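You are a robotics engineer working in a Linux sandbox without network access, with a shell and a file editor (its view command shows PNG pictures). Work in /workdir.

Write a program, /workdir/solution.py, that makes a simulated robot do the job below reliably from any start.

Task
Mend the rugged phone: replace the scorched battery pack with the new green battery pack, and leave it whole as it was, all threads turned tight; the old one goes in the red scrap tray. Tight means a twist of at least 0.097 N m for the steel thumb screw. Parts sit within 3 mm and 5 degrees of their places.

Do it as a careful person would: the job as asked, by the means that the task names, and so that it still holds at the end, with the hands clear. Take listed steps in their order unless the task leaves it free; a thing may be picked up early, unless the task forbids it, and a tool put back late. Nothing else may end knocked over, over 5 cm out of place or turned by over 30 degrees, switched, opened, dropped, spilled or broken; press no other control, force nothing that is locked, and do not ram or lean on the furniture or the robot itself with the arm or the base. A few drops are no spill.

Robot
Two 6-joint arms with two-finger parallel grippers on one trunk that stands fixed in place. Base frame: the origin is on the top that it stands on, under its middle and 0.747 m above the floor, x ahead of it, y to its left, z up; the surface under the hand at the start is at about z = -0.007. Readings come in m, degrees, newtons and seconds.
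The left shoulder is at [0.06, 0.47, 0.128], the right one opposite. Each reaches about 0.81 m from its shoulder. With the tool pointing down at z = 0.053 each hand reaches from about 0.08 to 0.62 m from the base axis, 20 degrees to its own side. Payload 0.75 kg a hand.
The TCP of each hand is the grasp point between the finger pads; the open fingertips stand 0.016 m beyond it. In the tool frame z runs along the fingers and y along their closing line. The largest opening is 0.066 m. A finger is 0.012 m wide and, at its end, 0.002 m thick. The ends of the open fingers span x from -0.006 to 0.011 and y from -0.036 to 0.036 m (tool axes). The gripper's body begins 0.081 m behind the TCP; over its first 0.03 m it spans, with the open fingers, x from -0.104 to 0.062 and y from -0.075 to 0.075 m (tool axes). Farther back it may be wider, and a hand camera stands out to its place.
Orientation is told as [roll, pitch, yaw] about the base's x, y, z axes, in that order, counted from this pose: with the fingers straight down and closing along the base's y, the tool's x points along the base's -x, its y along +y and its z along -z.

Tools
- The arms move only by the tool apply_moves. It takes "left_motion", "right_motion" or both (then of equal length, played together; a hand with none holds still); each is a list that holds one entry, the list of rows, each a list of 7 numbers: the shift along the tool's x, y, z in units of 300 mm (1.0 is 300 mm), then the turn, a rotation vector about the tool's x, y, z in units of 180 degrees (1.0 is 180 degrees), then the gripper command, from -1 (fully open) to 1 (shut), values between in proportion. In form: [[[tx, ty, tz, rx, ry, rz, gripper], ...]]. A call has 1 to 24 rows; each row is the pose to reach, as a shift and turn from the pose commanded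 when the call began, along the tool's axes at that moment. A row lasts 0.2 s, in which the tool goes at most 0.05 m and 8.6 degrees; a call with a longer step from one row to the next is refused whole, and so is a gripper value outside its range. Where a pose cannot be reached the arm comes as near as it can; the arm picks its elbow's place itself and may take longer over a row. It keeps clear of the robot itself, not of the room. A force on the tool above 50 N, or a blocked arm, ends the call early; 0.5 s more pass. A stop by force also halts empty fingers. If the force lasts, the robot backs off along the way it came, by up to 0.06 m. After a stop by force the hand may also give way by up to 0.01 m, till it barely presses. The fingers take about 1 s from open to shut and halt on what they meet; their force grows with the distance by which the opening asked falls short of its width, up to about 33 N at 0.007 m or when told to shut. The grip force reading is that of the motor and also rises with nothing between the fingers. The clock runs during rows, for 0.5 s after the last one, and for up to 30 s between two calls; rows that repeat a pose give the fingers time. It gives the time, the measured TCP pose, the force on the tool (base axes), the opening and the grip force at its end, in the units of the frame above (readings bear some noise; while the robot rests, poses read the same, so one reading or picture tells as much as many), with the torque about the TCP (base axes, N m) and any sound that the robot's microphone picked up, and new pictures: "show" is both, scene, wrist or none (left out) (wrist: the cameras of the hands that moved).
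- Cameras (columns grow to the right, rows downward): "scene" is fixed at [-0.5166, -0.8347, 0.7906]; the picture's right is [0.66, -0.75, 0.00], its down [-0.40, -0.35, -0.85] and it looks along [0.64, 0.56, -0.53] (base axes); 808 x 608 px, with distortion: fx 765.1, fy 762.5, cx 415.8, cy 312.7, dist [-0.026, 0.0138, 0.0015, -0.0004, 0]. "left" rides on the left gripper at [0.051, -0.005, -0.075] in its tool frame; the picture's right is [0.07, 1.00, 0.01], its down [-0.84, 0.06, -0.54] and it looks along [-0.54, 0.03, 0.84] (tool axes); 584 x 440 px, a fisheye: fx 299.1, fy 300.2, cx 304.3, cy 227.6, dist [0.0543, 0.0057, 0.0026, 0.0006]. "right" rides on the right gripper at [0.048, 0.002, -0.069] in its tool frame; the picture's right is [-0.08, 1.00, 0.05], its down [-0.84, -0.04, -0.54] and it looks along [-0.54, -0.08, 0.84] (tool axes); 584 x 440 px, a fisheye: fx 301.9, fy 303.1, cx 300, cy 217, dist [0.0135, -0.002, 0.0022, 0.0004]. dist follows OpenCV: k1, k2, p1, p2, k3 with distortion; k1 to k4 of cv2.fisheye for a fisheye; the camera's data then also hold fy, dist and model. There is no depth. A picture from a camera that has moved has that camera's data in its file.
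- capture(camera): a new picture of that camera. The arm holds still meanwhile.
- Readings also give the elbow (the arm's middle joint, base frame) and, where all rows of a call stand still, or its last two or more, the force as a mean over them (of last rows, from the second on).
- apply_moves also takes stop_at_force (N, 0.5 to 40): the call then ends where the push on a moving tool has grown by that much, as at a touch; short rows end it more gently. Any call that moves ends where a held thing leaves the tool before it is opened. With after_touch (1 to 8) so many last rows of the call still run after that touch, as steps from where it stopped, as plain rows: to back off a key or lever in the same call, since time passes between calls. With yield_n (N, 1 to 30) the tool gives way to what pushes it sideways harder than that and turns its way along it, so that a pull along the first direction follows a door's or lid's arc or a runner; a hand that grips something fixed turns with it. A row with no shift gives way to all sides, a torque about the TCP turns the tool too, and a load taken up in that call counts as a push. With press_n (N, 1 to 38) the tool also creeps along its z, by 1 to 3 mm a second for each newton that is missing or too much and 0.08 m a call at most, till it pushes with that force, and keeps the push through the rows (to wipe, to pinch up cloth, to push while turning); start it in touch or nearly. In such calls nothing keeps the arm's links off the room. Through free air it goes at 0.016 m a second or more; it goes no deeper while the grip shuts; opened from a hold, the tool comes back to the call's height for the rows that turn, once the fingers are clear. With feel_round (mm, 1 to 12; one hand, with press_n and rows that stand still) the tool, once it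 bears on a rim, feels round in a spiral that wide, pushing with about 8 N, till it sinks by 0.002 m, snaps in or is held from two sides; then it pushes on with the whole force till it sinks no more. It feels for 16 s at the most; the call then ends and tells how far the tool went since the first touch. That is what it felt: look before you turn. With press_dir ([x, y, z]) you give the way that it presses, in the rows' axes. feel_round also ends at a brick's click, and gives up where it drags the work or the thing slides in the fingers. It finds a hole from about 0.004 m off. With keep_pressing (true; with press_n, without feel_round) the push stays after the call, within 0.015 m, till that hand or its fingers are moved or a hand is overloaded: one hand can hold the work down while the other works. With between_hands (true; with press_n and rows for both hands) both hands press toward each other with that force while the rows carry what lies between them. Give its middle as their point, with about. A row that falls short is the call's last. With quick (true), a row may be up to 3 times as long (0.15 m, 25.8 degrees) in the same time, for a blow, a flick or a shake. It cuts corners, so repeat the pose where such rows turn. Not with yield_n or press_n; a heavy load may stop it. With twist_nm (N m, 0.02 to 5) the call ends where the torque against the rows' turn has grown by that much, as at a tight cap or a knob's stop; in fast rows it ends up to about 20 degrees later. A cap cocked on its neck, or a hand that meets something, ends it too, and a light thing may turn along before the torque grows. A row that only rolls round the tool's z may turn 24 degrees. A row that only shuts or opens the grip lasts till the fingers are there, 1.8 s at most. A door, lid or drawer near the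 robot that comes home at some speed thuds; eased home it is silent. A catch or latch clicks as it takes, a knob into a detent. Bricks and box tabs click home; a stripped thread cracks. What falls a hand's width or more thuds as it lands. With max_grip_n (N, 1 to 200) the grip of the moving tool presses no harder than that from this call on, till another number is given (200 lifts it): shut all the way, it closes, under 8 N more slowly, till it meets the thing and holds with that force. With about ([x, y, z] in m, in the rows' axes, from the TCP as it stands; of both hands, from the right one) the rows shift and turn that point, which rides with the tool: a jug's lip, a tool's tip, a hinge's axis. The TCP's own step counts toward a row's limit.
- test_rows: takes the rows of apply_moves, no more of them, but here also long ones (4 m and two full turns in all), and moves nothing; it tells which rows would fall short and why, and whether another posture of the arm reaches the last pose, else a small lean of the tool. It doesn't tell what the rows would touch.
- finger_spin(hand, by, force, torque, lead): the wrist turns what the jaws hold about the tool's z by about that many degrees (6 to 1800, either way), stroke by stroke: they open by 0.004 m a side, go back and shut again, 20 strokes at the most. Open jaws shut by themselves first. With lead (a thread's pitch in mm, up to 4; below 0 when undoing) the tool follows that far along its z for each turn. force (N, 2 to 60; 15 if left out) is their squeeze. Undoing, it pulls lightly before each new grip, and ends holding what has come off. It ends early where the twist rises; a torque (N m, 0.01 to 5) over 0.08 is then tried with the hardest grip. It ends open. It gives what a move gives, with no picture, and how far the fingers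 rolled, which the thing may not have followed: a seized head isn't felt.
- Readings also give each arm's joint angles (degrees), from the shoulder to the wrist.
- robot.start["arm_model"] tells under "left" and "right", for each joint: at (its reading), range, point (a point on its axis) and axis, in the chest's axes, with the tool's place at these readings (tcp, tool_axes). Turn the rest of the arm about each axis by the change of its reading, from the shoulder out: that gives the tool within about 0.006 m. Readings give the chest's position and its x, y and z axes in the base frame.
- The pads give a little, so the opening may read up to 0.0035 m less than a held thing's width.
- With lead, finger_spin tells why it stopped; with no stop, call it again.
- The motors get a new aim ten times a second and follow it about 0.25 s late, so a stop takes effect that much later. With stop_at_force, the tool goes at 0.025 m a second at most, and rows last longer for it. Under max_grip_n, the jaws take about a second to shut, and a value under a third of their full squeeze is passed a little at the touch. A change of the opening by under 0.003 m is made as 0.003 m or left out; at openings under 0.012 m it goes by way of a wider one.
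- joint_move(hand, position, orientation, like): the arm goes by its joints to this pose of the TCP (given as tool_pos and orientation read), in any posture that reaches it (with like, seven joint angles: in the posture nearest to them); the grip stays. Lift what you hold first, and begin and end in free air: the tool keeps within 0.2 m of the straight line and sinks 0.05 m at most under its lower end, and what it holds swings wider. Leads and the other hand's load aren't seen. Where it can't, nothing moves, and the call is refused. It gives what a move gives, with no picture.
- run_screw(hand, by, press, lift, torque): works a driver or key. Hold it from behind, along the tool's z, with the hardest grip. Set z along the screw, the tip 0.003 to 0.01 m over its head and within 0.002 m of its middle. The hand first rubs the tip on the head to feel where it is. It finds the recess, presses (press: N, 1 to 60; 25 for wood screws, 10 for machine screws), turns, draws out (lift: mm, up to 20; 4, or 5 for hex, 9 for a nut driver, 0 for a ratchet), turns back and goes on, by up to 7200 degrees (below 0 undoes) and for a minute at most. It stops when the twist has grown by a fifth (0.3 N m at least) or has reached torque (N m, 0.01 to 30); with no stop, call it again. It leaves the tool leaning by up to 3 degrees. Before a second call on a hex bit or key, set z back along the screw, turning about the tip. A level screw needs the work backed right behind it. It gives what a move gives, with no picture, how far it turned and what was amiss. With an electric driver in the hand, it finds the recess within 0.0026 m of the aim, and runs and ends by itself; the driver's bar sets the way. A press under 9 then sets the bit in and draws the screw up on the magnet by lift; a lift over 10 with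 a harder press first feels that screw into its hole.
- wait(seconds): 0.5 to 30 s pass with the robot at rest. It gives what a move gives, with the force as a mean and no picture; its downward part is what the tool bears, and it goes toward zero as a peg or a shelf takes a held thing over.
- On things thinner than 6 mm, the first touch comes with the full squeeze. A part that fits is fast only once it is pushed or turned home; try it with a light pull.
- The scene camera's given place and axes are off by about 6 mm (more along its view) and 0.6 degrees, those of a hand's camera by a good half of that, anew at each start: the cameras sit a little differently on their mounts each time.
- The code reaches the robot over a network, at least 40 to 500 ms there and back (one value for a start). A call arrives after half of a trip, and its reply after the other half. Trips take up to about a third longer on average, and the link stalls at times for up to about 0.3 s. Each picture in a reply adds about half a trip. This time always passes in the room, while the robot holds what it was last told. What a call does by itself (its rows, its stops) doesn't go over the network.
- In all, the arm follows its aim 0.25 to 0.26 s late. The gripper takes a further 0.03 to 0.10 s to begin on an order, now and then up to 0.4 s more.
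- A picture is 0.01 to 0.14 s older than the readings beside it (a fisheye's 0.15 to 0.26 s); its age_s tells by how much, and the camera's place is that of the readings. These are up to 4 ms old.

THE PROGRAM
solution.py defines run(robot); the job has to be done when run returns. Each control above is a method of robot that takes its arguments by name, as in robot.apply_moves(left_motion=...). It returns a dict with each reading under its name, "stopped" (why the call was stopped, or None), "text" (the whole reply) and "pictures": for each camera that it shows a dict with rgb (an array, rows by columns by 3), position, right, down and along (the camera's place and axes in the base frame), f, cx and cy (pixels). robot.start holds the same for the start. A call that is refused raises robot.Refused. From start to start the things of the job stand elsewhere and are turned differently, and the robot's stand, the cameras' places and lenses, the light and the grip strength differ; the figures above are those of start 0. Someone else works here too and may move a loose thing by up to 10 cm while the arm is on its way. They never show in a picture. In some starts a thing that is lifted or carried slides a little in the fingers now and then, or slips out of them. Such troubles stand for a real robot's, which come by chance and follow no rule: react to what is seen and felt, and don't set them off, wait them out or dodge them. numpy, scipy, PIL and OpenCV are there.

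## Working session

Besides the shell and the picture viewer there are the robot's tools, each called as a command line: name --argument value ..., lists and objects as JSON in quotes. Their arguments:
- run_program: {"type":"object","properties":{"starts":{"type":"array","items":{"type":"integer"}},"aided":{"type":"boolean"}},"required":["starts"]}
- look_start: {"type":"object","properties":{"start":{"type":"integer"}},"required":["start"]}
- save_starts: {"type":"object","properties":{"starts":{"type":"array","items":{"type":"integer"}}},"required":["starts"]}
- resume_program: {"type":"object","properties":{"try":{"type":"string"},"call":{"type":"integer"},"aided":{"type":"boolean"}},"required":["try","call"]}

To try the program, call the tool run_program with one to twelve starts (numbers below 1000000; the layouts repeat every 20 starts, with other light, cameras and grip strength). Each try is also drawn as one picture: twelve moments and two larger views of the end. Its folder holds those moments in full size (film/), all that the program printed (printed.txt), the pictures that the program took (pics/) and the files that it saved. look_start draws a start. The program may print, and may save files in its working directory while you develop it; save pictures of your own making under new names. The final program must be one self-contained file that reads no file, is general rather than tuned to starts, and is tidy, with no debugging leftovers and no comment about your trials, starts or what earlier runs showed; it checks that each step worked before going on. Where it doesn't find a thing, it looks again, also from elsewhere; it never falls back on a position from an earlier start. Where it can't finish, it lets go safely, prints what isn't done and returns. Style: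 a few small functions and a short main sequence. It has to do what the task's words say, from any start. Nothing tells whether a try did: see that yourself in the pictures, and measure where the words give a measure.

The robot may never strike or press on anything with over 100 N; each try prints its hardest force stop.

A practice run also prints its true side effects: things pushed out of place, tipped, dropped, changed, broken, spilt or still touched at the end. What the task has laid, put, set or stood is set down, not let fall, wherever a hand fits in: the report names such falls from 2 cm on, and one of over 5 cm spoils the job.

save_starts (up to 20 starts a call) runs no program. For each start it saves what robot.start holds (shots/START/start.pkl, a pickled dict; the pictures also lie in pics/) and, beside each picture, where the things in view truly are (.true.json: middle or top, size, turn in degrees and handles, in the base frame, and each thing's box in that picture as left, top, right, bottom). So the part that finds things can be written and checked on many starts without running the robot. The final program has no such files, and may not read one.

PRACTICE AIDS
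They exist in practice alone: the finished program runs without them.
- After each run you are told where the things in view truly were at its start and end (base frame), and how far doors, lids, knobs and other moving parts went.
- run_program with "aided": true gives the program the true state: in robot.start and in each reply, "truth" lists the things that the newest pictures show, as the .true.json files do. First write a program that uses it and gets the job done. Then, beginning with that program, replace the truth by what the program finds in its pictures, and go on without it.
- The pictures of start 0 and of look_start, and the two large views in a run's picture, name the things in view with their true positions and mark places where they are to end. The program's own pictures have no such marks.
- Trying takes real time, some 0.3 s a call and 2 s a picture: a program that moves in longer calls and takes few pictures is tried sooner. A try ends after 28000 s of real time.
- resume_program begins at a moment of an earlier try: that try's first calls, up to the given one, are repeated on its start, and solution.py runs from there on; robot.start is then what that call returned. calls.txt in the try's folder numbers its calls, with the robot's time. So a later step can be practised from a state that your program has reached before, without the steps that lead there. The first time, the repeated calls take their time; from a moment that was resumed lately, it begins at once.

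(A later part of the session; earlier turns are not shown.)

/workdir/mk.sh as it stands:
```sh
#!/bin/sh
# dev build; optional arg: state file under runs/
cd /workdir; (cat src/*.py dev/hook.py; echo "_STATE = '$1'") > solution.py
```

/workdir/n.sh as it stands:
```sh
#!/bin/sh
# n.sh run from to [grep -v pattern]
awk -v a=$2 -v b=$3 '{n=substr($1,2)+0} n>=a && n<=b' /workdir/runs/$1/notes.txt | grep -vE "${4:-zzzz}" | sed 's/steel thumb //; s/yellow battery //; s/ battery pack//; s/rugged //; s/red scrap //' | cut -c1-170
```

resume_program --try "061_start810" --call 323 --aided true

```text
start 810: the program ran to its end; ended at 951 s after 208 calls; force stops 0; side effects: none; picture: runs/063_start810/film.png
truly, at the start (base frame, m): new green battery pack middle [0.156, 0.209, -0.003], turned 137.0 degrees; yellow battery cover middle [0.241, -0.019, 0.02], turned -96.0 degrees; steel thumb screw middle [0.248, 0.038, 0.025], turned 132.0 degrees; steel thumb screw middle [0.235, -0.076, 0.023], turned -96.0 degrees; red scrap tray top [0.182, -0.237, -0.005], turned -98.0 degrees; leaflet middle [0.44, 0.006, 0.128], turned -96.0 degrees; red scrap tray middle [0.182, -0.237, 0.005], turned -98.0 degrees; rugged phone middle [0.243, -0.006, 0.007], turned -96.0 degrees
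truly, at the end (base frame, m): new green battery pack middle [0.156, 0.209, -0.003], turned 137.0 degrees; yellow battery cover middle [0.242, -0.018, 0.021], turned -97.0 degrees; steel thumb screw middle [0.244, 0.036, 0.028], turned 14.0 degrees; steel thumb screw middle [0.235, -0.075, 0.028], turned 154.0 degrees; scorched battery pack middle [0.241, -0.018, 0.017], turned -97.0 degrees; red scrap tray top [0.182, -0.237, -0.005], turned -98.0 degrees; rugged phone middle [0.243, -0.006, 0.007], turned -97.0 degrees; leaflet middle [0.44, 0.006, 0.128], turned -96.0 degrees; red scrap tray middle [0.182, -0.237, 0.005], turned -98.0 degrees; new white screen middle [0.298, 0.53, 0.011], turned -146.0 degrees; ribbed parts rest middle [0.273, 0.567, 0.0], turned -146.0 degrees; screenless blue phone middle [0.245, 0.608, 0.013], turned -146.0 degrees; red press pad middle [0.214, 0.719, -0.004], turned -136.0 degrees
Trouble: the cover does not sit right
```

```bash
cd /workdir && ./n.sh 063_start810 0 9999 'hold|see |lower <' | cut -c1-170 | head -90
```

```text
[291] phone <237.2 -17.5 14.9|0.0 -0.2 84.1> 0.7486
[293] phone <237.2 -17.0 14.9|0.0 -0.1 84.1> 0.8278
[298] phone <237.0 -17.3 14.8|0.1 -0.1 84.1> 0.8301
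[319] grasp <0.0 1.5 -0.8|0.2 0.3 0.0>
[325]    TRUE picked new green [(0.156, 0.209, -0.003, 137.0, 0)]
[325]    TRUE picked cover [(0.177, -0.025, 0.031, -101.0, 31)]
[325]    TRUE picked screw [(0.185, 0.031, 0.034, 6.0, 31), (0.163, -0.08, 0.033, 151.0, 31)]
[325]    TRUE picked scorched [(0.241, -0.019, 0.017, -97.0, 0)]
[325]    TRUE picked phone [(0.243, -0.006, 0.007, -97.0, 0)]
[325]    TRUE picked tray [(0.182, -0.237, 0.005, -98.0, 0)]
[328] aim <-0.9 -2.2 16.5|1.4 -1.8 0.8> 0.4132
[332] aim <-0.6 -0.5 12.2|-0.5 0.0 0.2> 0.4514
[334] aim <-0.0 -0.3 12.0|-0.7 -0.3 0.2> 0.4425
[336] aim <0.2 -0.2 12.0|-0.8 -0.3 0.2> 0.4412
[338] aim <0.1 1.7 11.8|-1.1 0.5 -0.7> 0.5393
[340] aim <0.1 0.4 11.6|-1.3 0.4 -0.7> 0.5216
[342] aim <-0.0 0.8 9.8|-1.1 1.5 -0.2> 0.5711
[344] aim <-0.0 -0.5 9.4|-1.2 1.1 0.1> 0.5419
[346] aim <0.3 0.5 9.4|-1.1 1.9 -0.3> 0.612
[348] aim <1.1 1.0 10.4|-1.3 2.4 -0.5> 0.5876
[350] aim <0.6 -0.1 10.1|-1.3 2.2 -0.2> 0.5751
[352] aim <0.3 1.2 9.3|-1.1 2.7 0.1> 0.6236
[354] aim <0.8 -0.9 7.2|-1.3 2.4 0.4> 0.5971
[354] rim -1.472 1
[354]    TRUE lowered cover [(0.242, -0.019, 0.027, -96.0, 2)]
[354]    TRUE lowered screw [(0.244, 0.035, 0.028, 14.0, 3), (0.236, -0.074, 0.032, 159.0, 2)]
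[354]    TRUE lowered phone [(0.242, -0.006, 0.007, -96.0, 0)]
[359]    TRUE released cover [(0.241, -0.02, 0.023, -97.0, 2)]
[359]    TRUE released screw [(0.243, 0.034, 0.028, 14.0, 2), (0.235, -0.076, 0.028, 156.0, 0)]
[359]    TRUE released phone [(0.243, -0.006, 0.007, -96.0, 0)]
[362] phone <237.3 -17.5 14.7|0.1 -0.1 84.4> 0.9836
[362] seated? <-0.6 0.1 2.5|-0.3 -2.1 -0.2>
[362] TROUBLE the cover does not sit right
[367] phone <237.4 -16.8 15.6|0.0 -0.2 84.5> 0.9919
[367] seated? <-0.7 0.0 2.4|-0.1 -2.2 -0.2>
[373] place cover <116.0 44.0 2.4|0.0 0.0 90.0> 0
[389] grasp <-0.7 0.0 -1.6|-0.5 0.4 -0.2>
[394] lift 0.007305 [-0.01 -0.08]
[396]    TRUE picked cover [(0.242, -0.02, 0.042, -96.0, 2)]
[396]    TRUE picked screw [(0.244, 0.034, 0.047, 14.0, 2), (0.236, -0.076, 0.043, 156.0, 2)]
[396]    TRUE picked phone [(0.242, -0.006, 0.007, -96.0, 0)]
[409]    TRUE released cover [(0.121, 0.046, -0.003, -90.0, 0)]
[409]    TRUE released screw [(0.117, 0.1, 0.005, 20.0, 0), (0.12, -0.013, 0.005, 162.0, 0)]
[409]    TRUE released scorched [(0.241, -0.019, 0.017, -96.0, 0)]
[416] phone <236.8 -17.6 14.6|0.1 -0.3 84.3> 0.9086
[418] phone <237.0 -17.8 14.6|0.1 -0.2 84.2> 0.9474
[421] phone <237.0 -17.6 14.5|0.1 -0.2 84.3> 0.9308
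[432] grasp <-0.1 -0.7 0.4|0.0 -0.2 0.2>
[437]    TRUE picked cover [(0.121, 0.044, 0.015, -90.0, 0)]
[437]    TRUE picked screw [(0.116, 0.098, 0.022, 20.0, 0), (0.121, -0.014, 0.018, 162.0, 0)]
[440] aim <0.6 0.0 20.3|0.8 -0.7 -0.3> 0.8321
[443] aim <0.4 1.0 13.1|-1.2 0.5 0.4> 0.9186
[447] aim <-0.4 0.3 12.7|1.0 -0.5 0.5> 0.9336
[449] aim <0.0 0.6 12.7|1.0 -0.6 -0.0> 0.953
[451] aim <-0.5 0.0 12.0|0.9 -0.3 -0.1> 0.9428
[453] aim <-1.0 0.3 10.4|0.8 0.2 -0.2> 0.9101
[455] aim <2.1 -1.0 9.5|0.6 -0.9 -0.2> 0.9372
[457] aim <0.9 -1.0 9.5|0.6 -0.6 -0.1> 0.9211
[459] aim <0.9 0.1 9.3|0.7 -0.5 -0.2> 0.9195
[461] aim <-0.5 0.2 9.1|0.9 -0.2 0.2> 0.9092
[461] rim 0.4517 3
[461]    TRUE lowered cover [(0.241, -0.02, 0.029, -96.0, 1)]
[461]    TRUE lowered screw [(0.243, 0.034, 0.037, 14.0, 1), (0.234, -0.077, 0.032, 155.0, 1)]
[461]    TRUE lowered phone [(0.243, -0.006, 0.007, -96.0, 0)]
[465] lift 0.008014 [-0.2  -0.04]
[467] aim <-0.4 -0.6 20.8|0.4 -0.3 0.1> 0.8853
[471] aim <-0.3 0.2 12.5|0.4 0.1 0.3> 0.9247
[473] aim <0.7 -0.1 12.0|0.4 0.1 -0.2> 0.9357
[475] aim <0.4 -0.5 11.5|0.3 -0.1 -0.1> 0.92
[477] aim <-0.3 -0.3 10.3|0.3 0.1 -0.1> 0.9104
[479] aim <-0.4 0.8 9.6|0.5 0.4 -0.3> 0.9073
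[481] aim <-0.5 -0.3 8.6|0.3 0.2 -0.0> 0.9056
[483] aim <-0.7 -0.2 7.2|0.3 0.4 -0.1> 0.8993
[483] rim -1.449 0
[483]    TRUE lowered cover [(0.241, -0.02, 0.028, -96.0, 1)]
[483]    TRUE lowered screw [(0.243, 0.034, 0.034, 14.0, 1), (0.235, -0.078, 0.031, 155.0, 1)]
[488]    TRUE released cover [(0.242, -0.018, 0.021, -97.0, 0)]
[488]    TRUE released screw [(0.244, 0.036, 0.028, 14.0, 1), (0.235, -0.075, 0.028, 154.0, 0)]
[488]    TRUE released scorched [(0.241, -0.018, 0.017, -97.0, 0)]
[488]    TRUE released phone [(0.243, -0.006, 0.007, -97.0, 0)]
[491] phone <237.0 -17.3 14.6|0.0 -0.1 84.2> 0.9839
[491] seated? <1.2 -0.3 0.2|-0.1 -0.1 -0.0>
[491] R True
```

```bash
cd /workdir && ./mk.sh
```

```text
(no output)
```

run_program --starts '[900,901,902,903,904,905,906,907,908,909]' --aided true

```text
start 900: the program ran to its end; ended at 1350 s after 724 calls; force stops 0; side effects: none; picture: runs/064_start900/film.png
truly, at the start (base frame, m): new green battery pack middle [0.296, 0.002, -0.001], turned -43.0 degrees; yellow battery cover middle [0.327, -0.174, 0.02], turned -95.0 degrees; steel thumb screw middle [0.331, -0.123, 0.023], turned 157.0 degrees; steel thumb screw middle [0.322, -0.225, 0.024], turned -164.0 degrees; red scrap tray top [0.287, -0.411, -0.003], turned -88.0 degrees; rugged phone middle [0.328, -0.162, 0.008], turned -95.0 degrees; leaflet middle [0.485, -0.27, 0.123], turned -98.0 degrees; red scrap tray middle [0.287, -0.411, 0.007], turned -88.0 degrees
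truly, at the end (base frame, m): yellow battery cover middle [0.326, -0.174, 0.02], turned -95.0 degrees; steel thumb screw middle [0.331, -0.122, 0.022], turned 141.0 degrees; steel thumb screw middle [0.322, -0.225, 0.022], turned 164.0 degrees; scorched battery pack middle [0.288, -0.412, 0.003], turned -91.0 degrees; red scrap tray top [0.287, -0.411, -0.003], turned -88.0 degrees; red scrap tray middle [0.287, -0.411, 0.007], turned -88.0 degrees; screenless blue phone middle [0.412, 0.459, 0.014], turned -137.0 degrees; leaflet middle [0.485, -0.27, 0.123], turned -98.0 degrees; ribbed parts rest middle [0.446, 0.423, 0.001], turned -137.0 degrees; rugged phone middle [0.328, -0.162, 0.008], turned -95.0 degrees; new white screen middle [0.476, 0.39, 0.011], turned -137.0 degrees; red press pad middle [0.293, 0.616, -0.002], turned -87.0 degrees
The phone is mended.

start 901: the program ran to its end; ended at 1239 s after 720 calls; force stops 0; side effects: none; picture: runs/064_start901/film.png
truly, at the start (base frame, m): new green battery pack middle [0.211, 0.09, 0.003], turned -54.0 degrees; yellow battery cover middle [0.286, -0.124, 0.025], turned -91.0 degrees; steel thumb screw middle [0.287, -0.069, 0.028], turned -91.0 degrees; steel thumb screw middle [0.285, -0.178, 0.028], turned -140.0 degrees; red scrap tray top [0.253, -0.356, 0.0], turned -93.0 degrees; rugged phone middle [0.286, -0.111, 0.012], turned -91.0 degrees; leaflet middle [0.514, -0.038, 0.12], turned -91.0 degrees; red scrap tray middle [0.253, -0.356, 0.01], turned -93.0 degrees
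truly, at the end (base frame, m): yellow battery cover middle [0.285, -0.123, 0.025], turned -91.0 degrees; steel thumb screw middle [0.288, -0.069, 0.028], turned -76.0 degrees; steel thumb screw middle [0.285, -0.178, 0.028], turned -127.0 degrees; scorched battery pack middle [0.258, -0.351, 0.006], turned -91.0 degrees; red scrap tray top [0.253, -0.356, 0.0], turned -93.0 degrees; red scrap tray middle [0.253, -0.356, 0.01], turned -93.0 degrees; screenless blue phone middle [0.305, 0.512, 0.018], turned -106.0 degrees; ribbed parts rest middle [0.35, 0.499, 0.005], turned -106.0 degrees; new white screen middle [0.391, 0.487, 0.015], turned -106.0 degrees; rugged phone middle [0.286, -0.111, 0.012], turned -91.0 degrees; red press pad middle [0.174, 0.656, 0.002], turned -63.0 degrees; leaflet middle [0.514, -0.038, 0.12], turned -91.0 degrees
The phone is mended.

start 902: the program ran to its end; ended at 1455 s after 872 calls; force stops 0; side effects: none; picture: runs/064_start902/film.png
truly, at the start (base frame, m): new green battery pack middle [0.228, 0.104, 0.006], turned 67.0 degrees; yellow battery cover middle [0.367, -0.034, 0.028], turned -94.0 degrees; steel thumb screw middle [0.371, 0.022, 0.032], turned 110.0 degrees; steel thumb screw middle [0.363, -0.089, 0.031], turned -94.0 degrees; red scrap tray top [0.344, -0.254, 0.003], turned -107.0 degrees; red scrap tray middle [0.344, -0.254, 0.014], turned -107.0 degrees; rugged phone middle [0.368, -0.021, 0.015], turned -94.0 degrees; leaflet middle [0.593, -0.113, 0.138], turned -92.0 degrees; screenless blue phone middle [0.356, 0.498, 0.021], turned -83.0 degrees
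truly, at the end (base frame, m): yellow battery cover middle [0.367, -0.033, 0.028], turned -95.0 degrees; steel thumb screw middle [0.371, 0.022, 0.031], turned 13.0 degrees; steel thumb screw middle [0.362, -0.089, 0.031], turned -178.0 degrees; scorched battery pack middle [0.345, -0.254, 0.01], turned -106.0 degrees; red scrap tray top [0.344, -0.254, 0.003], turned -107.0 degrees; red scrap tray middle [0.344, -0.254, 0.014], turned -107.0 degrees; screenless blue phone middle [0.356, 0.498, 0.021], turned -83.0 degrees; ribbed parts rest middle [0.407, 0.504, 0.008], turned -83.0 degrees; new white screen middle [0.452, 0.51, 0.019], turned -83.0 degrees; rugged phone middle [0.368, -0.021, 0.015], turned -94.0 degrees; leaflet middle [0.593, -0.113, 0.138], turned -92.0 degrees
Trouble: the new pack has moved
The phone is mended.

start 903: the program ran to its end; ended at 1262 s after 736 calls; force stops 0; side effects: none; picture: runs/064_start903/film.png
truly, at the start (base frame, m): new green battery pack middle [0.368, 0.027, 0.003], turned 19.0 degrees; yellow battery cover middle [0.301, -0.12, 0.024], turned -93.0 degrees; steel thumb screw middle [0.304, -0.068, 0.028], turned -10.0 degrees; steel thumb screw middle [0.299, -0.171, 0.027], turned 38.0 degrees; red scrap tray top [0.254, -0.348, 0.001], turned -100.0 degrees; new white screen middle [0.403, 0.514, 0.018], turned -69.0 degrees; screenless blue phone middle [0.315, 0.48, 0.021], turned -69.0 degrees; ribbed parts rest middle [0.361, 0.498, 0.007], turned -69.0 degrees; red scrap tray middle [0.254, -0.348, 0.012], turned -100.0 degrees; rugged phone middle [0.302, -0.108, 0.012], turned -93.0 degrees; leaflet middle [0.594, 0.729, 0.139], turned -93.0 degrees; red press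 pad middle [0.19, 0.636, 0.002], turned -143.0 degrees; leaflet middle [0.541, -0.051, 0.139], turned -94.0 degrees
truly, at the end (base frame, m): yellow battery cover middle [0.302, -0.12, 0.024], turned -93.0 degrees; steel thumb screw middle [0.304, -0.068, 0.027], turned -115.0 degrees; steel thumb screw middle [0.299, -0.172, 0.027], turned -147.0 degrees; scorched battery pack middle [0.26, -0.347, 0.007], turned -97.0 degrees; red scrap tray top [0.254, -0.348, 0.001], turned -100.0 degrees; red scrap tray middle [0.254, -0.348, 0.012], turned -100.0 degrees; screenless blue phone middle [0.315, 0.48, 0.021], turned -69.0 degrees; ribbed parts rest middle [0.361, 0.498, 0.007], turned -69.0 degrees; new white screen middle [0.403, 0.514, 0.018], turned -69.0 degrees; rugged phone middle [0.302, -0.108, 0.012], turned -93.0 degrees; red press pad middle [0.19, 0.636, 0.002], turned -143.0 degrees; leaflet middle [0.541, -0.051, 0.139], turned -94.0 degrees
The phone is mended.

start 904: the program ran to its end; ended at 1186 s after 753 calls; force stops 0; side effects: none; picture: runs/064_start904/film.png
truly, at the start (base frame, m): new green battery pack middle [0.173, 0.112, 0.003], turned 85.0 degrees; yellow battery cover middle [0.332, -0.151, 0.023], turned -91.0 degrees; steel thumb screw middle [0.333, -0.101, 0.026], turned -86.0 degrees; steel thumb screw middle [0.331, -0.201, 0.026], turned -91.0 degrees; red scrap tray top [0.294, -0.381, 0.001], turned -73.0 degrees; screenless blue phone middle [0.358, 0.413, 0.019], turned -84.0 degrees; new white screen middle [0.46, 0.423, 0.016], turned -84.0 degrees; ribbed parts rest middle [0.412, 0.418, 0.006], turned -84.0 degrees; red scrap tray middle [0.294, -0.381, 0.012], turned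 -73.0 degrees; rugged phone middle [0.332, -0.139, 0.011], turned -91.0 degrees; red press pad middle [0.197, 0.561, 0.002], turned -54.0 degrees; leaflet middle [0.601, 0.706, 0.135], turned -91.0 degrees; leaflet middle [0.575, -0.083, 0.135], turned -90.0 degrees
truly, at the end (base frame, m): yellow battery cover middle [0.332, -0.152, 0.023], turned -91.0 degrees; steel thumb screw middle [0.333, -0.101, 0.026], turned 133.0 degrees; steel thumb screw middle [0.33, -0.201, 0.026], turned 169.0 degrees; scorched battery pack middle [0.296, -0.382, 0.007], turned -74.0 degrees; red scrap tray top [0.295, -0.381, 0.001], turned -73.0 degrees; red scrap tray middle [0.295, -0.381, 0.012], turned -73.0 degrees; screenless blue phone middle [0.358, 0.413, 0.019], turned -84.0 degrees; ribbed parts rest middle [0.412, 0.418, 0.006], turned -84.0 degrees; new white screen middle [0.46, 0.423, 0.016], turned -84.0 degrees; red press pad middle [0.197, 0.561, 0.002], turned -54.0 degrees; rugged phone middle [0.332, -0.14, 0.011], turned -91.0 degrees; leaflet middle [0.575, -0.083, 0.135], turned -90.0 degrees
Trouble: the new pack has moved
The phone is mended.

start 905: the program ran to its end; ended at 1192 s after 770 calls; force stops 0; side effects: none; picture: runs/064_start905/film.png
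truly, at the start (base frame, m): new green battery pack middle [0.29, 0.102, -0.002], turned -100.0 degrees; yellow battery cover middle [0.371, -0.096, 0.019], turned -87.0 degrees; steel thumb screw middle [0.368, -0.044, 0.022], turned 32.0 degrees; steel thumb screw middle [0.374, -0.148, 0.022], turned -87.0 degrees; red scrap tray top [0.372, -0.325, -0.004], turned -97.0 degrees; rugged phone middle [0.37, -0.084, 0.007], turned -87.0 degrees; red scrap tray middle [0.372, -0.325, 0.006], turned -97.0 degrees; leaflet middle [0.568, 0.052, 0.135], turned -81.0 degrees
truly, at the end (base frame, m): yellow battery cover middle [0.37, -0.097, 0.019], turned -87.0 degrees; steel thumb screw middle [0.369, -0.044, 0.022], turned 8.0 degrees; steel thumb screw middle [0.373, -0.148, 0.022], turned -128.0 degrees; scorched battery pack middle [0.375, -0.324, 0.002], turned -98.0 degrees; red scrap tray top [0.372, -0.325, -0.004], turned -97.0 degrees; red scrap tray middle [0.372, -0.325, 0.006], turned -97.0 degrees; screenless blue phone middle [0.326, 0.563, 0.014], turned -109.0 degrees; ribbed parts rest middle [0.371, 0.548, 0.001], turned -109.0 degrees; new white screen middle [0.411, 0.535, 0.012], turned -109.0 degrees; red press pad middle [0.238, 0.609, -0.003], turned -109.0 degrees; rugged phone middle [0.37, -0.085, 0.007], turned -87.0 degrees
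The phone is mended.

start 906: the program ran to its end; ended at 1240 s after 718 calls; force stops 0; side effects: none; picture: runs/064_start906/film.png
truly, at the start (base frame, m): new green battery pack middle [0.101, 0.222, 0.005], turned 63.0 degrees; yellow battery cover middle [0.299, -0.01, 0.027], turned -84.0 degrees; steel thumb screw middle [0.293, 0.046, 0.032], turned 139.0 degrees; steel thumb screw middle [0.305, -0.066, 0.031], turned -5.0 degrees; red scrap tray top [0.294, -0.252, 0.002], turned -71.0 degrees; rugged phone middle [0.298, 0.003, 0.014], turned -84.0 degrees; red scrap tray middle [0.294, -0.252, 0.012], turned -71.0 degrees; leaflet middle [0.521, -0.068, 0.124], turned -77.0 degrees
truly, at the end (base frame, m): yellow battery cover middle [0.299, -0.01, 0.027], turned -84.0 degrees; steel thumb screw middle [0.293, 0.046, 0.03], turned -68.0 degrees; steel thumb screw middle [0.304, -0.066, 0.03], turned 153.0 degrees; scorched battery pack middle [0.296, -0.25, 0.008], turned -70.0 degrees; red scrap tray top [0.295, -0.251, 0.002], turned -71.0 degrees; red scrap tray middle [0.295, -0.251, 0.012], turned -71.0 degrees; screenless blue phone middle [0.241, 0.522, 0.022], turned -46.0 degrees; ribbed parts rest middle [0.275, 0.555, 0.008], turned -46.0 degrees; new white screen middle [0.306, 0.585, 0.019], turned -46.0 degrees; rugged phone middle [0.298, 0.003, 0.014], turned -84.0 degrees; red press pad middle [0.075, 0.677, 0.003], turned -122.0 degrees; leaflet middle [0.521, -0.068, 0.124], turned -77.0 degrees
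The phone is mended.

start 907: the program ran to its end; ended at 1463 s after 807 calls; force stops 0; side effects: none; picture: runs/064_start907/film.png
truly, at the start (base frame, m): new green battery pack middle [0.251, 0.21, 0.006], turned -147.0 degrees; yellow battery cover middle [0.339, -0.025, 0.027], turned -93.0 degrees; steel thumb screw middle [0.341, 0.027, 0.03], turned -93.0 degrees; steel thumb screw middle [0.336, -0.077, 0.031], turned 168.0 degrees; red scrap tray top [0.329, -0.236, 0.003], turned -87.0 degrees; rugged phone middle [0.339, -0.013, 0.014], turned -93.0 degrees; red scrap tray middle [0.329, -0.236, 0.014], turned -87.0 degrees; leaflet middle [0.538, -0.113, 0.136], turned -86.0 degrees
truly, at the end (base frame, m): yellow battery cover middle [0.338, -0.026, 0.027], turned -93.0 degrees; steel thumb screw middle [0.341, 0.028, 0.03], turned -23.0 degrees; steel thumb screw middle [0.336, -0.077, 0.03], turned -171.0 degrees; scorched battery pack middle [0.328, -0.234, 0.009], turned -86.0 degrees; red scrap tray top [0.329, -0.236, 0.003], turned -87.0 degrees; screenless blue phone middle [0.349, 0.487, 0.023], turned -58.0 degrees; red scrap tray middle [0.329, -0.236, 0.014], turned -87.0 degrees; ribbed parts rest middle [0.395, 0.515, 0.009], turned -58.0 degrees; new white screen middle [0.436, 0.54, 0.02], turned -58.0 degrees; leaflet middle [0.538, -0.113, 0.136], turned -86.0 degrees; rugged phone middle [0.339, -0.013, 0.014], turned -93.0 degrees
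The phone is mended.

start 908: the program ran to its end; ended at 1221 s after 746 calls; force stops 0; side effects: none; picture: runs/064_start908/film.png
truly, at the start (base frame, m): new green battery pack middle [0.242, 0.271, 0.002], turned 103.0 degrees; yellow battery cover middle [0.298, 0.057, 0.022], turned -83.0 degrees; steel thumb screw middle [0.292, 0.107, 0.025], turned 172.0 degrees; steel thumb screw middle [0.304, 0.006, 0.025], turned -83.0 degrees; red scrap tray top [0.312, -0.171, 0.0], turned -75.0 degrees; red scrap tray middle [0.312, -0.171, 0.01], turned -75.0 degrees; rugged phone middle [0.297, 0.068, 0.01], turned -83.0 degrees; leaflet middle [0.518, 0.16, 0.12], turned -84.0 degrees; new white screen middle [0.316, 0.597, 0.016], turned -107.0 degrees; ribbed parts rest middle [0.271, 0.611, 0.005], turned -107.0 degrees; screenless blue phone middle [0.222, 0.625, 0.019], turned -107.0 degrees
truly, at the end (base frame, m): yellow battery cover middle [0.298, 0.057, 0.022], turned -84.0 degrees; steel thumb screw middle [0.292, 0.107, 0.025], turned -84.0 degrees; steel thumb screw middle [0.304, 0.006, 0.025], turned 28.0 degrees; scorched battery pack middle [0.311, -0.168, 0.006], turned -75.0 degrees; red scrap tray top [0.312, -0.17, 0.0], turned -76.0 degrees; red scrap tray middle [0.312, -0.17, 0.01], turned -76.0 degrees; new white screen middle [0.316, 0.597, 0.016], turned -107.0 degrees; ribbed parts rest middle [0.271, 0.611, 0.005], turned -107.0 degrees; screenless blue phone middle [0.222, 0.625, 0.019], turned -107.0 degrees; rugged phone middle [0.297, 0.068, 0.01], turned -84.0 degrees; leaflet middle [0.518, 0.16, 0.12], turned -84.0 degrees
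The phone is mended.

start 909: the program ran to its end; ended at 1961 s after 1181 calls; force stops 0; side effects: none; picture: runs/064_start909/film.png
truly, at the start (base frame, m): new green battery pack middle [0.223, 0.171, 0.003], turned 99.0 degrees; yellow battery cover middle [0.358, 0.06, 0.023], turned -83.0 degrees; steel thumb screw middle [0.353, 0.109, 0.025], turned -83.0 degrees; steel thumb screw middle [0.364, 0.011, 0.027], turned -34.0 degrees; red scrap tray top [0.382, -0.156, 0.001], turned -83.0 degrees; leaflet middle [0.544, 0.212, 0.135], turned -73.0 degrees; red scrap tray middle [0.382, -0.156, 0.011], turned -83.0 degrees; rugged phone middle [0.357, 0.071, 0.011], turned -83.0 degrees; screenless blue phone middle [0.228, 0.594, 0.019], turned -74.0 degrees
truly, at the end (base frame, m): yellow battery cover middle [0.359, 0.06, 0.023], turned -84.0 degrees; steel thumb screw middle [0.353, 0.109, 0.025], turned -23.0 degrees; steel thumb screw middle [0.364, 0.011, 0.025], turned 12.0 degrees; scorched battery pack middle [0.384, -0.151, 0.006], turned -82.0 degrees; red scrap tray top [0.382, -0.156, 0.001], turned -83.0 degrees; screenless blue phone middle [0.228, 0.594, 0.019], turned -74.0 degrees; red scrap tray middle [0.382, -0.156, 0.011], turned -83.0 degrees; ribbed parts rest middle [0.278, 0.608, 0.006], turned -74.0 degrees; new white screen middle [0.322, 0.621, 0.017], turned -74.0 degrees; leaflet middle [0.544, 0.212, 0.135], turned -73.0 degrees; rugged phone middle [0.357, 0.071, 0.011], turned -83.0 degrees
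Trouble: the cover does not sit right
Trouble: the phone still hung on the cover
The phone is mended.
```

```bash
cd /workdir && for s in 900 901 902 903 904 905 906 907 908 909; do echo "== $s"; grep -E "TRUE.*new green|place |TEXT" runs/064_start$s/notes.txt | grep -v lowered | cut -c1-130; done
```

```text
== 900
[161]    TRUE left screw new green battery pack [(0.296, 0.002, -0.001, -43.0, 0)]
[293] place cover <208.0 -207.7 3.8|0.0 0.0 85.0> 5.96e-08
[391]    TRUE picked new green battery pack [(0.296, 0.003, 0.022, -43.0, 0)]
[424]    TRUE released new green battery pack [(0.326, -0.175, 0.016, -95.0, 0)]
[483]    TRUE released new green battery pack [(0.326, -0.174, 0.016, -95.0, 0)]
[644]    TRUE left screw new green battery pack [(0.327, -0.174, 0.016, -95.0, 0)]
[717]    TRUE left screw new green battery pack [(0.326, -0.174, 0.016, -95.0, 0)]
== 901
[148]    TRUE left screw new green battery pack [(0.211, 0.09, 0.003, -54.0, 0)]
[285] place cover <160.0 -151.4 5.8|0.0 0.0 89.4> 5.96e-08
[365] place new pack <164.0 -8.0 6.8|0.0 0.0 0.0> 0
[381]    TRUE picked new green battery pack [(0.21, 0.089, 0.022, -54.0, 1)]
[396]    TRUE released new green battery pack [(0.172, -0.011, 0.003, 180.0, 0)]
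[422]    TRUE picked new green battery pack [(0.172, -0.015, 0.02, 180.0, 0)]
[450]    TRUE released new green battery pack [(0.287, -0.125, 0.021, -91.0, 0)]
[510]    TRUE released new green battery pack [(0.286, -0.123, 0.021, -91.0, 0)]
[713]    TRUE left screw new green battery pack [(0.286, -0.123, 0.021, -92.0, 0)]
== 902
[161]    TRUE left screw new green battery pack [(0.228, 0.104, 0.006, 67.0, 0)]
[299] place cover <240.0 -65.2 10.0|0.0 0.0 85.4> 5.96e-08
[386] place new pack <160.0 12.0 11.1|0.0 0.0 0.0> 0
[406]    TRUE picked new green battery pack [(0.228, 0.105, 0.026, 67.0, 0)]
[421]    TRUE released new green battery pack [(0.167, 0.011, 0.006, -179.0, 0)]
[439]    TRUE trouble new green battery pack [(0.149, 0.095, 0.006, -179.0, 0)]
[472]    TRUE picked new green battery pack [(0.149, 0.092, 0.023, -179.0, 0)]
[530]    TRUE released new green battery pack [(0.367, -0.033, 0.025, -94.0, 0)]
[638]    TRUE released new green battery pack [(0.367, -0.034, 0.025, -94.0, 0)]
[695]    TRUE left screw new green battery pack [(0.366, -0.034, 0.025, -94.0, 0)]
[804]    TRUE left screw new green battery pack [(0.367, -0.034, 0.025, -94.0, 0)]
[865]    TRUE left screw new green battery pack [(0.367, -0.033, 0.025, -94.0, 0)]
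== 903
[163]    TRUE left screw new green battery pack [(0.368, 0.027, 0.003, 19.0, 0)]
[293] place cover <176.0 -152.6 7.0|0.0 0.0 87.1> 0
[375] place new pack <188.0 0.0 8.0|0.0 0.0 0.0> 0
[400]    TRUE picked new green battery pack [(0.367, 0.029, 0.021, 20.0, 0)]
[415]    TRUE released new green battery pack [(0.194, -0.001, 0.003, -180.0, 0)]
[442]    TRUE picked new green battery pack [(0.194, -0.001, 0.021, -180.0, 0)]
[471]    TRUE released new green battery pack [(0.302, -0.119, 0.021, -92.0, 0)]
[532]    TRUE released new green battery pack [(0.301, -0.12, 0.021, -93.0, 0)]
[586]    TRUE left screw new green battery pack [(0.302, -0.12, 0.021, -92.0, 0)]
[729]    TRUE left screw new green battery pack [(0.301, -0.12, 0.021, -92.0, 0)]
== 904
[167]    TRUE left screw new green battery pack [(0.173, 0.112, 0.003, 85.0, 0)]
[291] place cover <212.0 -180.1 6.3|0.0 0.0 88.8> 0
[380] place new pack <188.0 0.0 7.2|0.0 0.0 0.0> 0
[395]    TRUE picked new green battery pack [(0.172, 0.114, 0.02, 85.0, 0)]
[410]    TRUE released new green battery pack [(0.187, -0.003, 0.003, -180.0, 0)]
[428]    TRUE trouble new green battery pack [(0.174, -0.061, 0.003, 172.0, 0)]
[456]    TRUE picked new green battery pack [(0.173, -0.063, 0.021, 171.0, 0)]
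[484]    TRUE released new green battery pack [(0.332, -0.152, 0.02, -91.0, 0)]
[547]    TRUE released new green battery pack [(0.332, -0.15, 0.02, -90.0, 0)]
[606]    TRUE left screw new green battery pack [(0.332, -0.151, 0.02, -90.0, 0)]
[697]    TRUE left screw new green battery pack [(0.332, -0.151, 0.02, -91.0, 0)]
[746]    TRUE left screw new green battery pack [(0.331, -0.151, 0.02, -91.0, 0)]
== 905
[164]    TRUE left screw new green battery pack [(0.29, 0.102, -0.002, -100.0, 0)]
[293] place cover <256.0 -124.6 3.4|0.0 0.0 92.8> 0
[393] place new pack <188.0 0.0 4.4|0.0 0.0 0.0> 0
[408]    TRUE picked new green battery pack [(0.29, 0.102, 0.017, -100.0, 0)]
[423]    TRUE released new green battery pack [(0.184, -0.002, -0.002, -180.0, 0)]
[456]    TRUE picked new green battery pack [(0.184, -0.001, 0.018, -180.0, 0)]
[485]    TRUE released new green battery pack [(0.371, -0.097, 0.015, -87.0, 0)]
[602]    TRUE left screw new green battery pack [(0.37, -0.097, 0.015, -87.0, 0)]
[707]    TRUE left screw new green battery pack [(0.371, -0.097, 0.015, -87.0, 0)]
[763]    TRUE left screw new green battery pack [(0.37, -0.097, 0.015, -87.0, 0)]
== 906
[160]    TRUE left screw new green battery pack [(0.101, 0.222, 0.005, 63.0, 0)]
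[299] place cover <180.0 -43.5 9.2|0.0 0.0 95.9> 0
[401]    TRUE picked new green battery pack [(0.101, 0.224, 0.025, 63.0, 0)]
[439]    TRUE released new green battery pack [(0.298, -0.011, 0.024, -84.0, 0)]
[563]    TRUE left screw new green battery pack [(0.299, -0.01, 0.024, -84.0, 0)]
[661]    TRUE left screw new green battery pack [(0.299, -0.01, 0.024, -85.0, 0)]
== 907
[157]    TRUE left screw new green battery pack [(0.251, 0.21, 0.006, -147.0, 0)]
[301] place cover <228.0 -54.5 10.0|0.0 0.0 87.5> 0
[409]    TRUE picked new green battery pack [(0.251, 0.212, 0.025, -146.0, 0)]
[519]    TRUE released new green battery pack [(0.339, -0.026, 0.023, -93.0, 0)]
[585]    TRUE released new green battery pack [(0.338, -0.026, 0.023, -93.0, 0)]
[800]    TRUE left screw new green battery pack [(0.338, -0.025, 0.023, -93.0, 0)]
== 908
[167]    TRUE left screw new green battery pack [(0.242, 0.271, 0.002, 103.0, 0)]
[296] place cover <180.0 84.3 6.5|0.0 0.0 96.5> 0
[338] place scorched pack <188.0 -36.0 7.5|0.0 0.0 0.0> 0
[440]    TRUE picked new green battery pack [(0.242, 0.27, 0.021, 103.0, 0)]
[474]    TRUE released new green battery pack [(0.297, 0.057, 0.019, -83.0, 0)]
[686]    TRUE left screw new green battery pack [(0.297, 0.057, 0.019, -84.0, 0)]
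[740]    TRUE left screw new green battery pack [(0.298, 0.057, 0.019, -84.0, 0)]
== 909
[189]    TRUE left screw new green battery pack [(0.223, 0.171, 0.003, 99.0, 0)]
[321] place cover <240.0 61.2 6.4|0.0 0.0 97.1> 5.96e-08
[371] place scorched pack <168.0 0.0 7.3|0.0 0.0 0.0> 0
[476]    TRUE picked new green battery pack [(0.221, 0.17, 0.023, 99.0, 0)]
[528]    TRUE released new green battery pack [(0.359, 0.06, 0.019, -83.0, 0)]
[608] place cover <240.0 92.9 6.4|0.0 0.0 97.1> 5.96e-08
[637]    TRUE released new green battery pack [(0.358, 0.059, 0.019, -83.0, 0)]
[678]    TRUE left screw new green battery pack [(0.358, 0.06, 0.019, -83.0, 0)]
[728] place cover <240.0 93.3 6.4|0.0 0.0 97.4> 0
[769] place new pack <180.0 0.0 7.3|0.0 0.0 30.0> 0
[787]    TRUE picked new green battery pack [(0.359, 0.059, 0.039, -82.0, 0)]
[802]    TRUE released new green battery pack [(0.177, -0.004, 0.003, -150.0, 0)]
[832]    TRUE picked new green battery pack [(0.177, -0.004, 0.021, -150.0, 0)]
[863]    TRUE released new green battery pack [(0.358, 0.059, 0.019, -83.0, 0)]
[992]    TRUE left screw new green battery pack [(0.358, 0.06, 0.019, -83.0, 0)]
[1096]    TRUE left screw new green battery pack [(0.359, 0.06, 0.019, -83.0, 0)]
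```

```bash
cd /workdir && grep -n -E "next|TROUBLE" runs/064_start909/notes.txt
```

```text
30:[51] === next ['undo the right screw'] t 88.4
61:[189] === next ['undo the left screw'] t 365.4
89:[313] === next ['take the cover off'] t 627.1
117:[358] === next ['put the scorched pack in the tray'] t 687.2
164:[450] === next ['fit the new pack'] t 826.5
248:[532] === next ['put the cover on'] t 942.8
308:[595] TROUBLE the cover does not sit right
359:[715] TROUBLE the phone still hung on the cover
529:[929] === next ['start the right screw'] t 1476
548:[992] === next ['tighten the left screw'] t 1596
575:[1096] === next ['tighten the right screw'] t 1813
592:[1174] === next ['check the cover'] t 1951
596:[1177] === next [] t 1954
```

```bash
cd /workdir && ./n.sh 064_start909 520 792 'hold|lower <|stroke' | cut -c1-170 | grep -v "see cover" | head -120
```

```text
[521] see new pack <360.7 62.5 26.9|0.3 0.8 97.1> score 0.7715 share 0.9659
[521] aim <-0.3 -0.6 2.3|0.5 0.6 -0.0> 0.9179
[521] rim -1.412 1
[521]    TRUE lowered new green [(0.359, 0.06, 0.022, -83.0, 1)]
[522] see new pack <360.7 62.5 26.9|0.4 0.8 97.1> score 0.7712 share 0.9659
[522] aim <-0.3 -0.6 2.3|0.6 0.5 -0.0> 0.9195
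[528]    TRUE released new green [(0.359, 0.06, 0.019, -83.0, 0)]
[532] see new pack <360.4 64.5 26.4|-0.0 0.3 97.3> score 0.8129 share 1
[532] ink 7.88 -0.5896
[532] phone <360.6 63.5 16.4|-0.3 0.1 97.1> 0.9864
[532] seated? <1.0 -0.0 2.5|0.3 0.2 0.2>
[532] === next ['put the cover on'] t 942.8
[538] see new pack <360.7 64.6 26.2|-0.3 0.2 97.3> score 0.8272 share 0.9732
[538] ink 7.51 -1.224
[538] phone <360.8 63.5 16.3|-0.4 -0.0 97.1> 0.9873
[538] seated? <1.1 -0.1 2.4|0.2 0.3 0.2>
[543] phone <360.4 63.5 16.6|-0.6 0.1 97.1> 0.9718
[545] phone <360.2 63.7 16.9|-0.9 0.2 97.1> 0.9323
[547] phone <360.4 63.8 17.0|-0.9 0.2 97.1> 0.9407
[558] grasp <-0.5 -0.7 -0.6|-0.4 0.3 0.1>
[563]    TRUE picked cover [(0.241, 0.056, 0.024, -83.0, 0)]
[563]    TRUE picked screw [(0.235, 0.105, 0.026, 163.0, 0), (0.247, 0.007, 0.027, -160.0, 0)]
[565] aim <1.1 0.4 16.6|-0.4 0.7 0.1> 0.958
[569] aim <-0.6 -1.2 10.7|0.2 0.7 0.0> 0.9494
[573] aim <-0.8 -0.1 12.0|0.5 0.5 -0.0> 0.9472
[575] aim <2.4 0.9 10.0|0.3 0.1 0.4> 0.9501
[577] aim <-0.4 -1.3 10.1|0.3 0.6 -0.0> 0.951
[579] aim <-0.1 -1.2 8.4|0.2 0.7 0.1> 0.9102
[581] aim <0.6 0.7 7.5|0.2 0.3 0.1> 0.8551
[583] aim <-0.3 -3.0 7.8|3.7 1.4 0.0> 0.8071
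[585] aim <0.6 -1.2 7.1|4.0 1.1 -0.0> 0.7286
[587] aim <0.8 -1.4 5.6|4.6 0.8 -0.1> 0.6815
[587] rim -1.821 1
[587]    TRUE lowered new green [(0.358, 0.06, 0.019, -83.0, 0)]
[587]    TRUE lowered cover [(0.357, 0.06, 0.028, -83.0, 1)]
[587]    TRUE lowered screw [(0.352, 0.109, 0.03, 160.0, 0), (0.362, 0.012, 0.031, -160.0, 1)]
[587]    TRUE lowered phone [(0.357, 0.071, 0.011, -83.0, 0)]
[592]    TRUE released cover [(0.357, 0.06, 0.023, -83.0, 0)]
[592]    TRUE released screw [(0.352, 0.109, 0.03, 160.0, 0), (0.364, 0.01, 0.03, -160.0, 0)]
[595] phone <359.1 62.8 16.8|-4.8 0.2 97.1> 0.9059
[595] seated? <0.9 -0.4 0.4|4.6 -0.9 -0.0>
[595] TROUBLE the cover does not sit right
[600] phone <359.2 62.9 16.8|-4.8 0.2 97.1> 0.9121
[600] seated? <1.0 -0.4 0.2|4.4 -0.9 -0.0>
[608] place cover <240.0 92.9 6.4|0.0 0.0 97.1> 5.96e-08
[622] grasp <-1.4 -0.6 -0.3|-0.5 0.2 -0.0>
[628] lift 0.00743 [0.58 2.78]
[637]    TRUE released new green [(0.358, 0.059, 0.019, -83.0, 0)]
[637]    TRUE released cover [(0.358, 0.059, 0.023, -83.0, 0)]
[637]    TRUE released screw [(0.352, 0.108, 0.03, 136.0, 0), (0.364, 0.01, 0.03, -160.0, 0)]
[637]    TRUE released phone [(0.357, 0.07, 0.011, -83.0, 0)]
[642] head [-0.4  0.4 -0. ] 0.185 0.4082
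[678]    TRUE left screw new green [(0.358, 0.06, 0.019, -83.0, 0)]
[678]    TRUE left screw cover [(0.358, 0.06, 0.023, -83.0, 0)]
[678]    TRUE left screw screw [(0.352, 0.109, 0.03, 136.0, 0), (0.364, 0.011, 0.03, -103.0, 0)]
[678]    TRUE left screw phone [(0.357, 0.071, 0.011, -83.0, 0)]
[682] head [0.8 0.  0. ] 0.1399 0.6198
[715]    TRUE left screw cover [(0.359, 0.06, 0.023, -83.0, 0)]
[715]    TRUE left screw screw [(0.352, 0.11, 0.03, -160.0, 0), (0.365, 0.011, 0.03, -102.0, 0)]
[715] TROUBLE the phone still hung on the cover
[720] phone <359.8 63.3 16.8|-4.7 0.3 97.4> 0.8989
[720] seated? <0.0 -1.9 0.1|4.4 -0.9 0.4>
[728] place cover <240.0 93.3 6.4|0.0 0.0 97.4> 0
[740] grasp <-0.7 -1.1 -1.9|-0.3 0.0 -0.3>
[746] lift 0.007832 [-0.37  0.47]
[748]    TRUE picked cover [(0.358, 0.06, 0.043, -83.0, 0)]
[748]    TRUE picked screw [(0.352, 0.109, 0.046, -160.0, 0), (0.365, 0.01, 0.046, -102.0, 0)]
[760]    TRUE released cover [(0.24, 0.09, 0.002, -83.0, 0)]
[760]    TRUE released screw [(0.233, 0.139, 0.009, -161.0, 0), (0.246, 0.04, 0.009, -103.0, 0)]
[763] see new pack <359.6 64.8 25.8|-0.4 0.5 97.6> score 0.8284 share 1
[763] ink 7.756 -1.623
[763] phone <359.8 63.5 16.3|-4.2 0.2 97.4> 0.9313
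[763] seated? <1.2 -0.6 1.9|3.8 0.3 0.2>
[769] place new pack <180.0 0.0 7.3|0.0 0.0 30.0> 0
[773] see new pack <359.4 64.0 24.6|-0.6 0.2 97.6> score 0.8211 share 1
[773] ink 9.269 0.0417
[775] see new pack <359.4 63.7 24.4|-0.2 0.2 97.6> score 0.7971 share 1
[775] ink 9.667 -0.9842
[779] see new pack <359.4 63.9 24.1|-0.2 0.4 97.6> score 0.787 share 1
[779] ink 9.352 0.3113
[779] grasp <-0.1 0.1 0.5|0.0 -0.2 -0.1>
[781] see new pack <359.1 64.1 24.3|-0.3 0.2 97.6> score 0.7579 share 1
[785] see new pack <358.4 64.6 32.5|0.2 -0.4 97.4> score 0.7562 share 0.9091
[785] lift 0.008233 [ 0.01 -0.1 ]
[787]    TRUE picked new green [(0.359, 0.059, 0.039, -82.0, 0)]
[791] see new pack <179.2 1.1 28.2|-0.1 0.2 29.9> score 0.7632 share 0.9888
```

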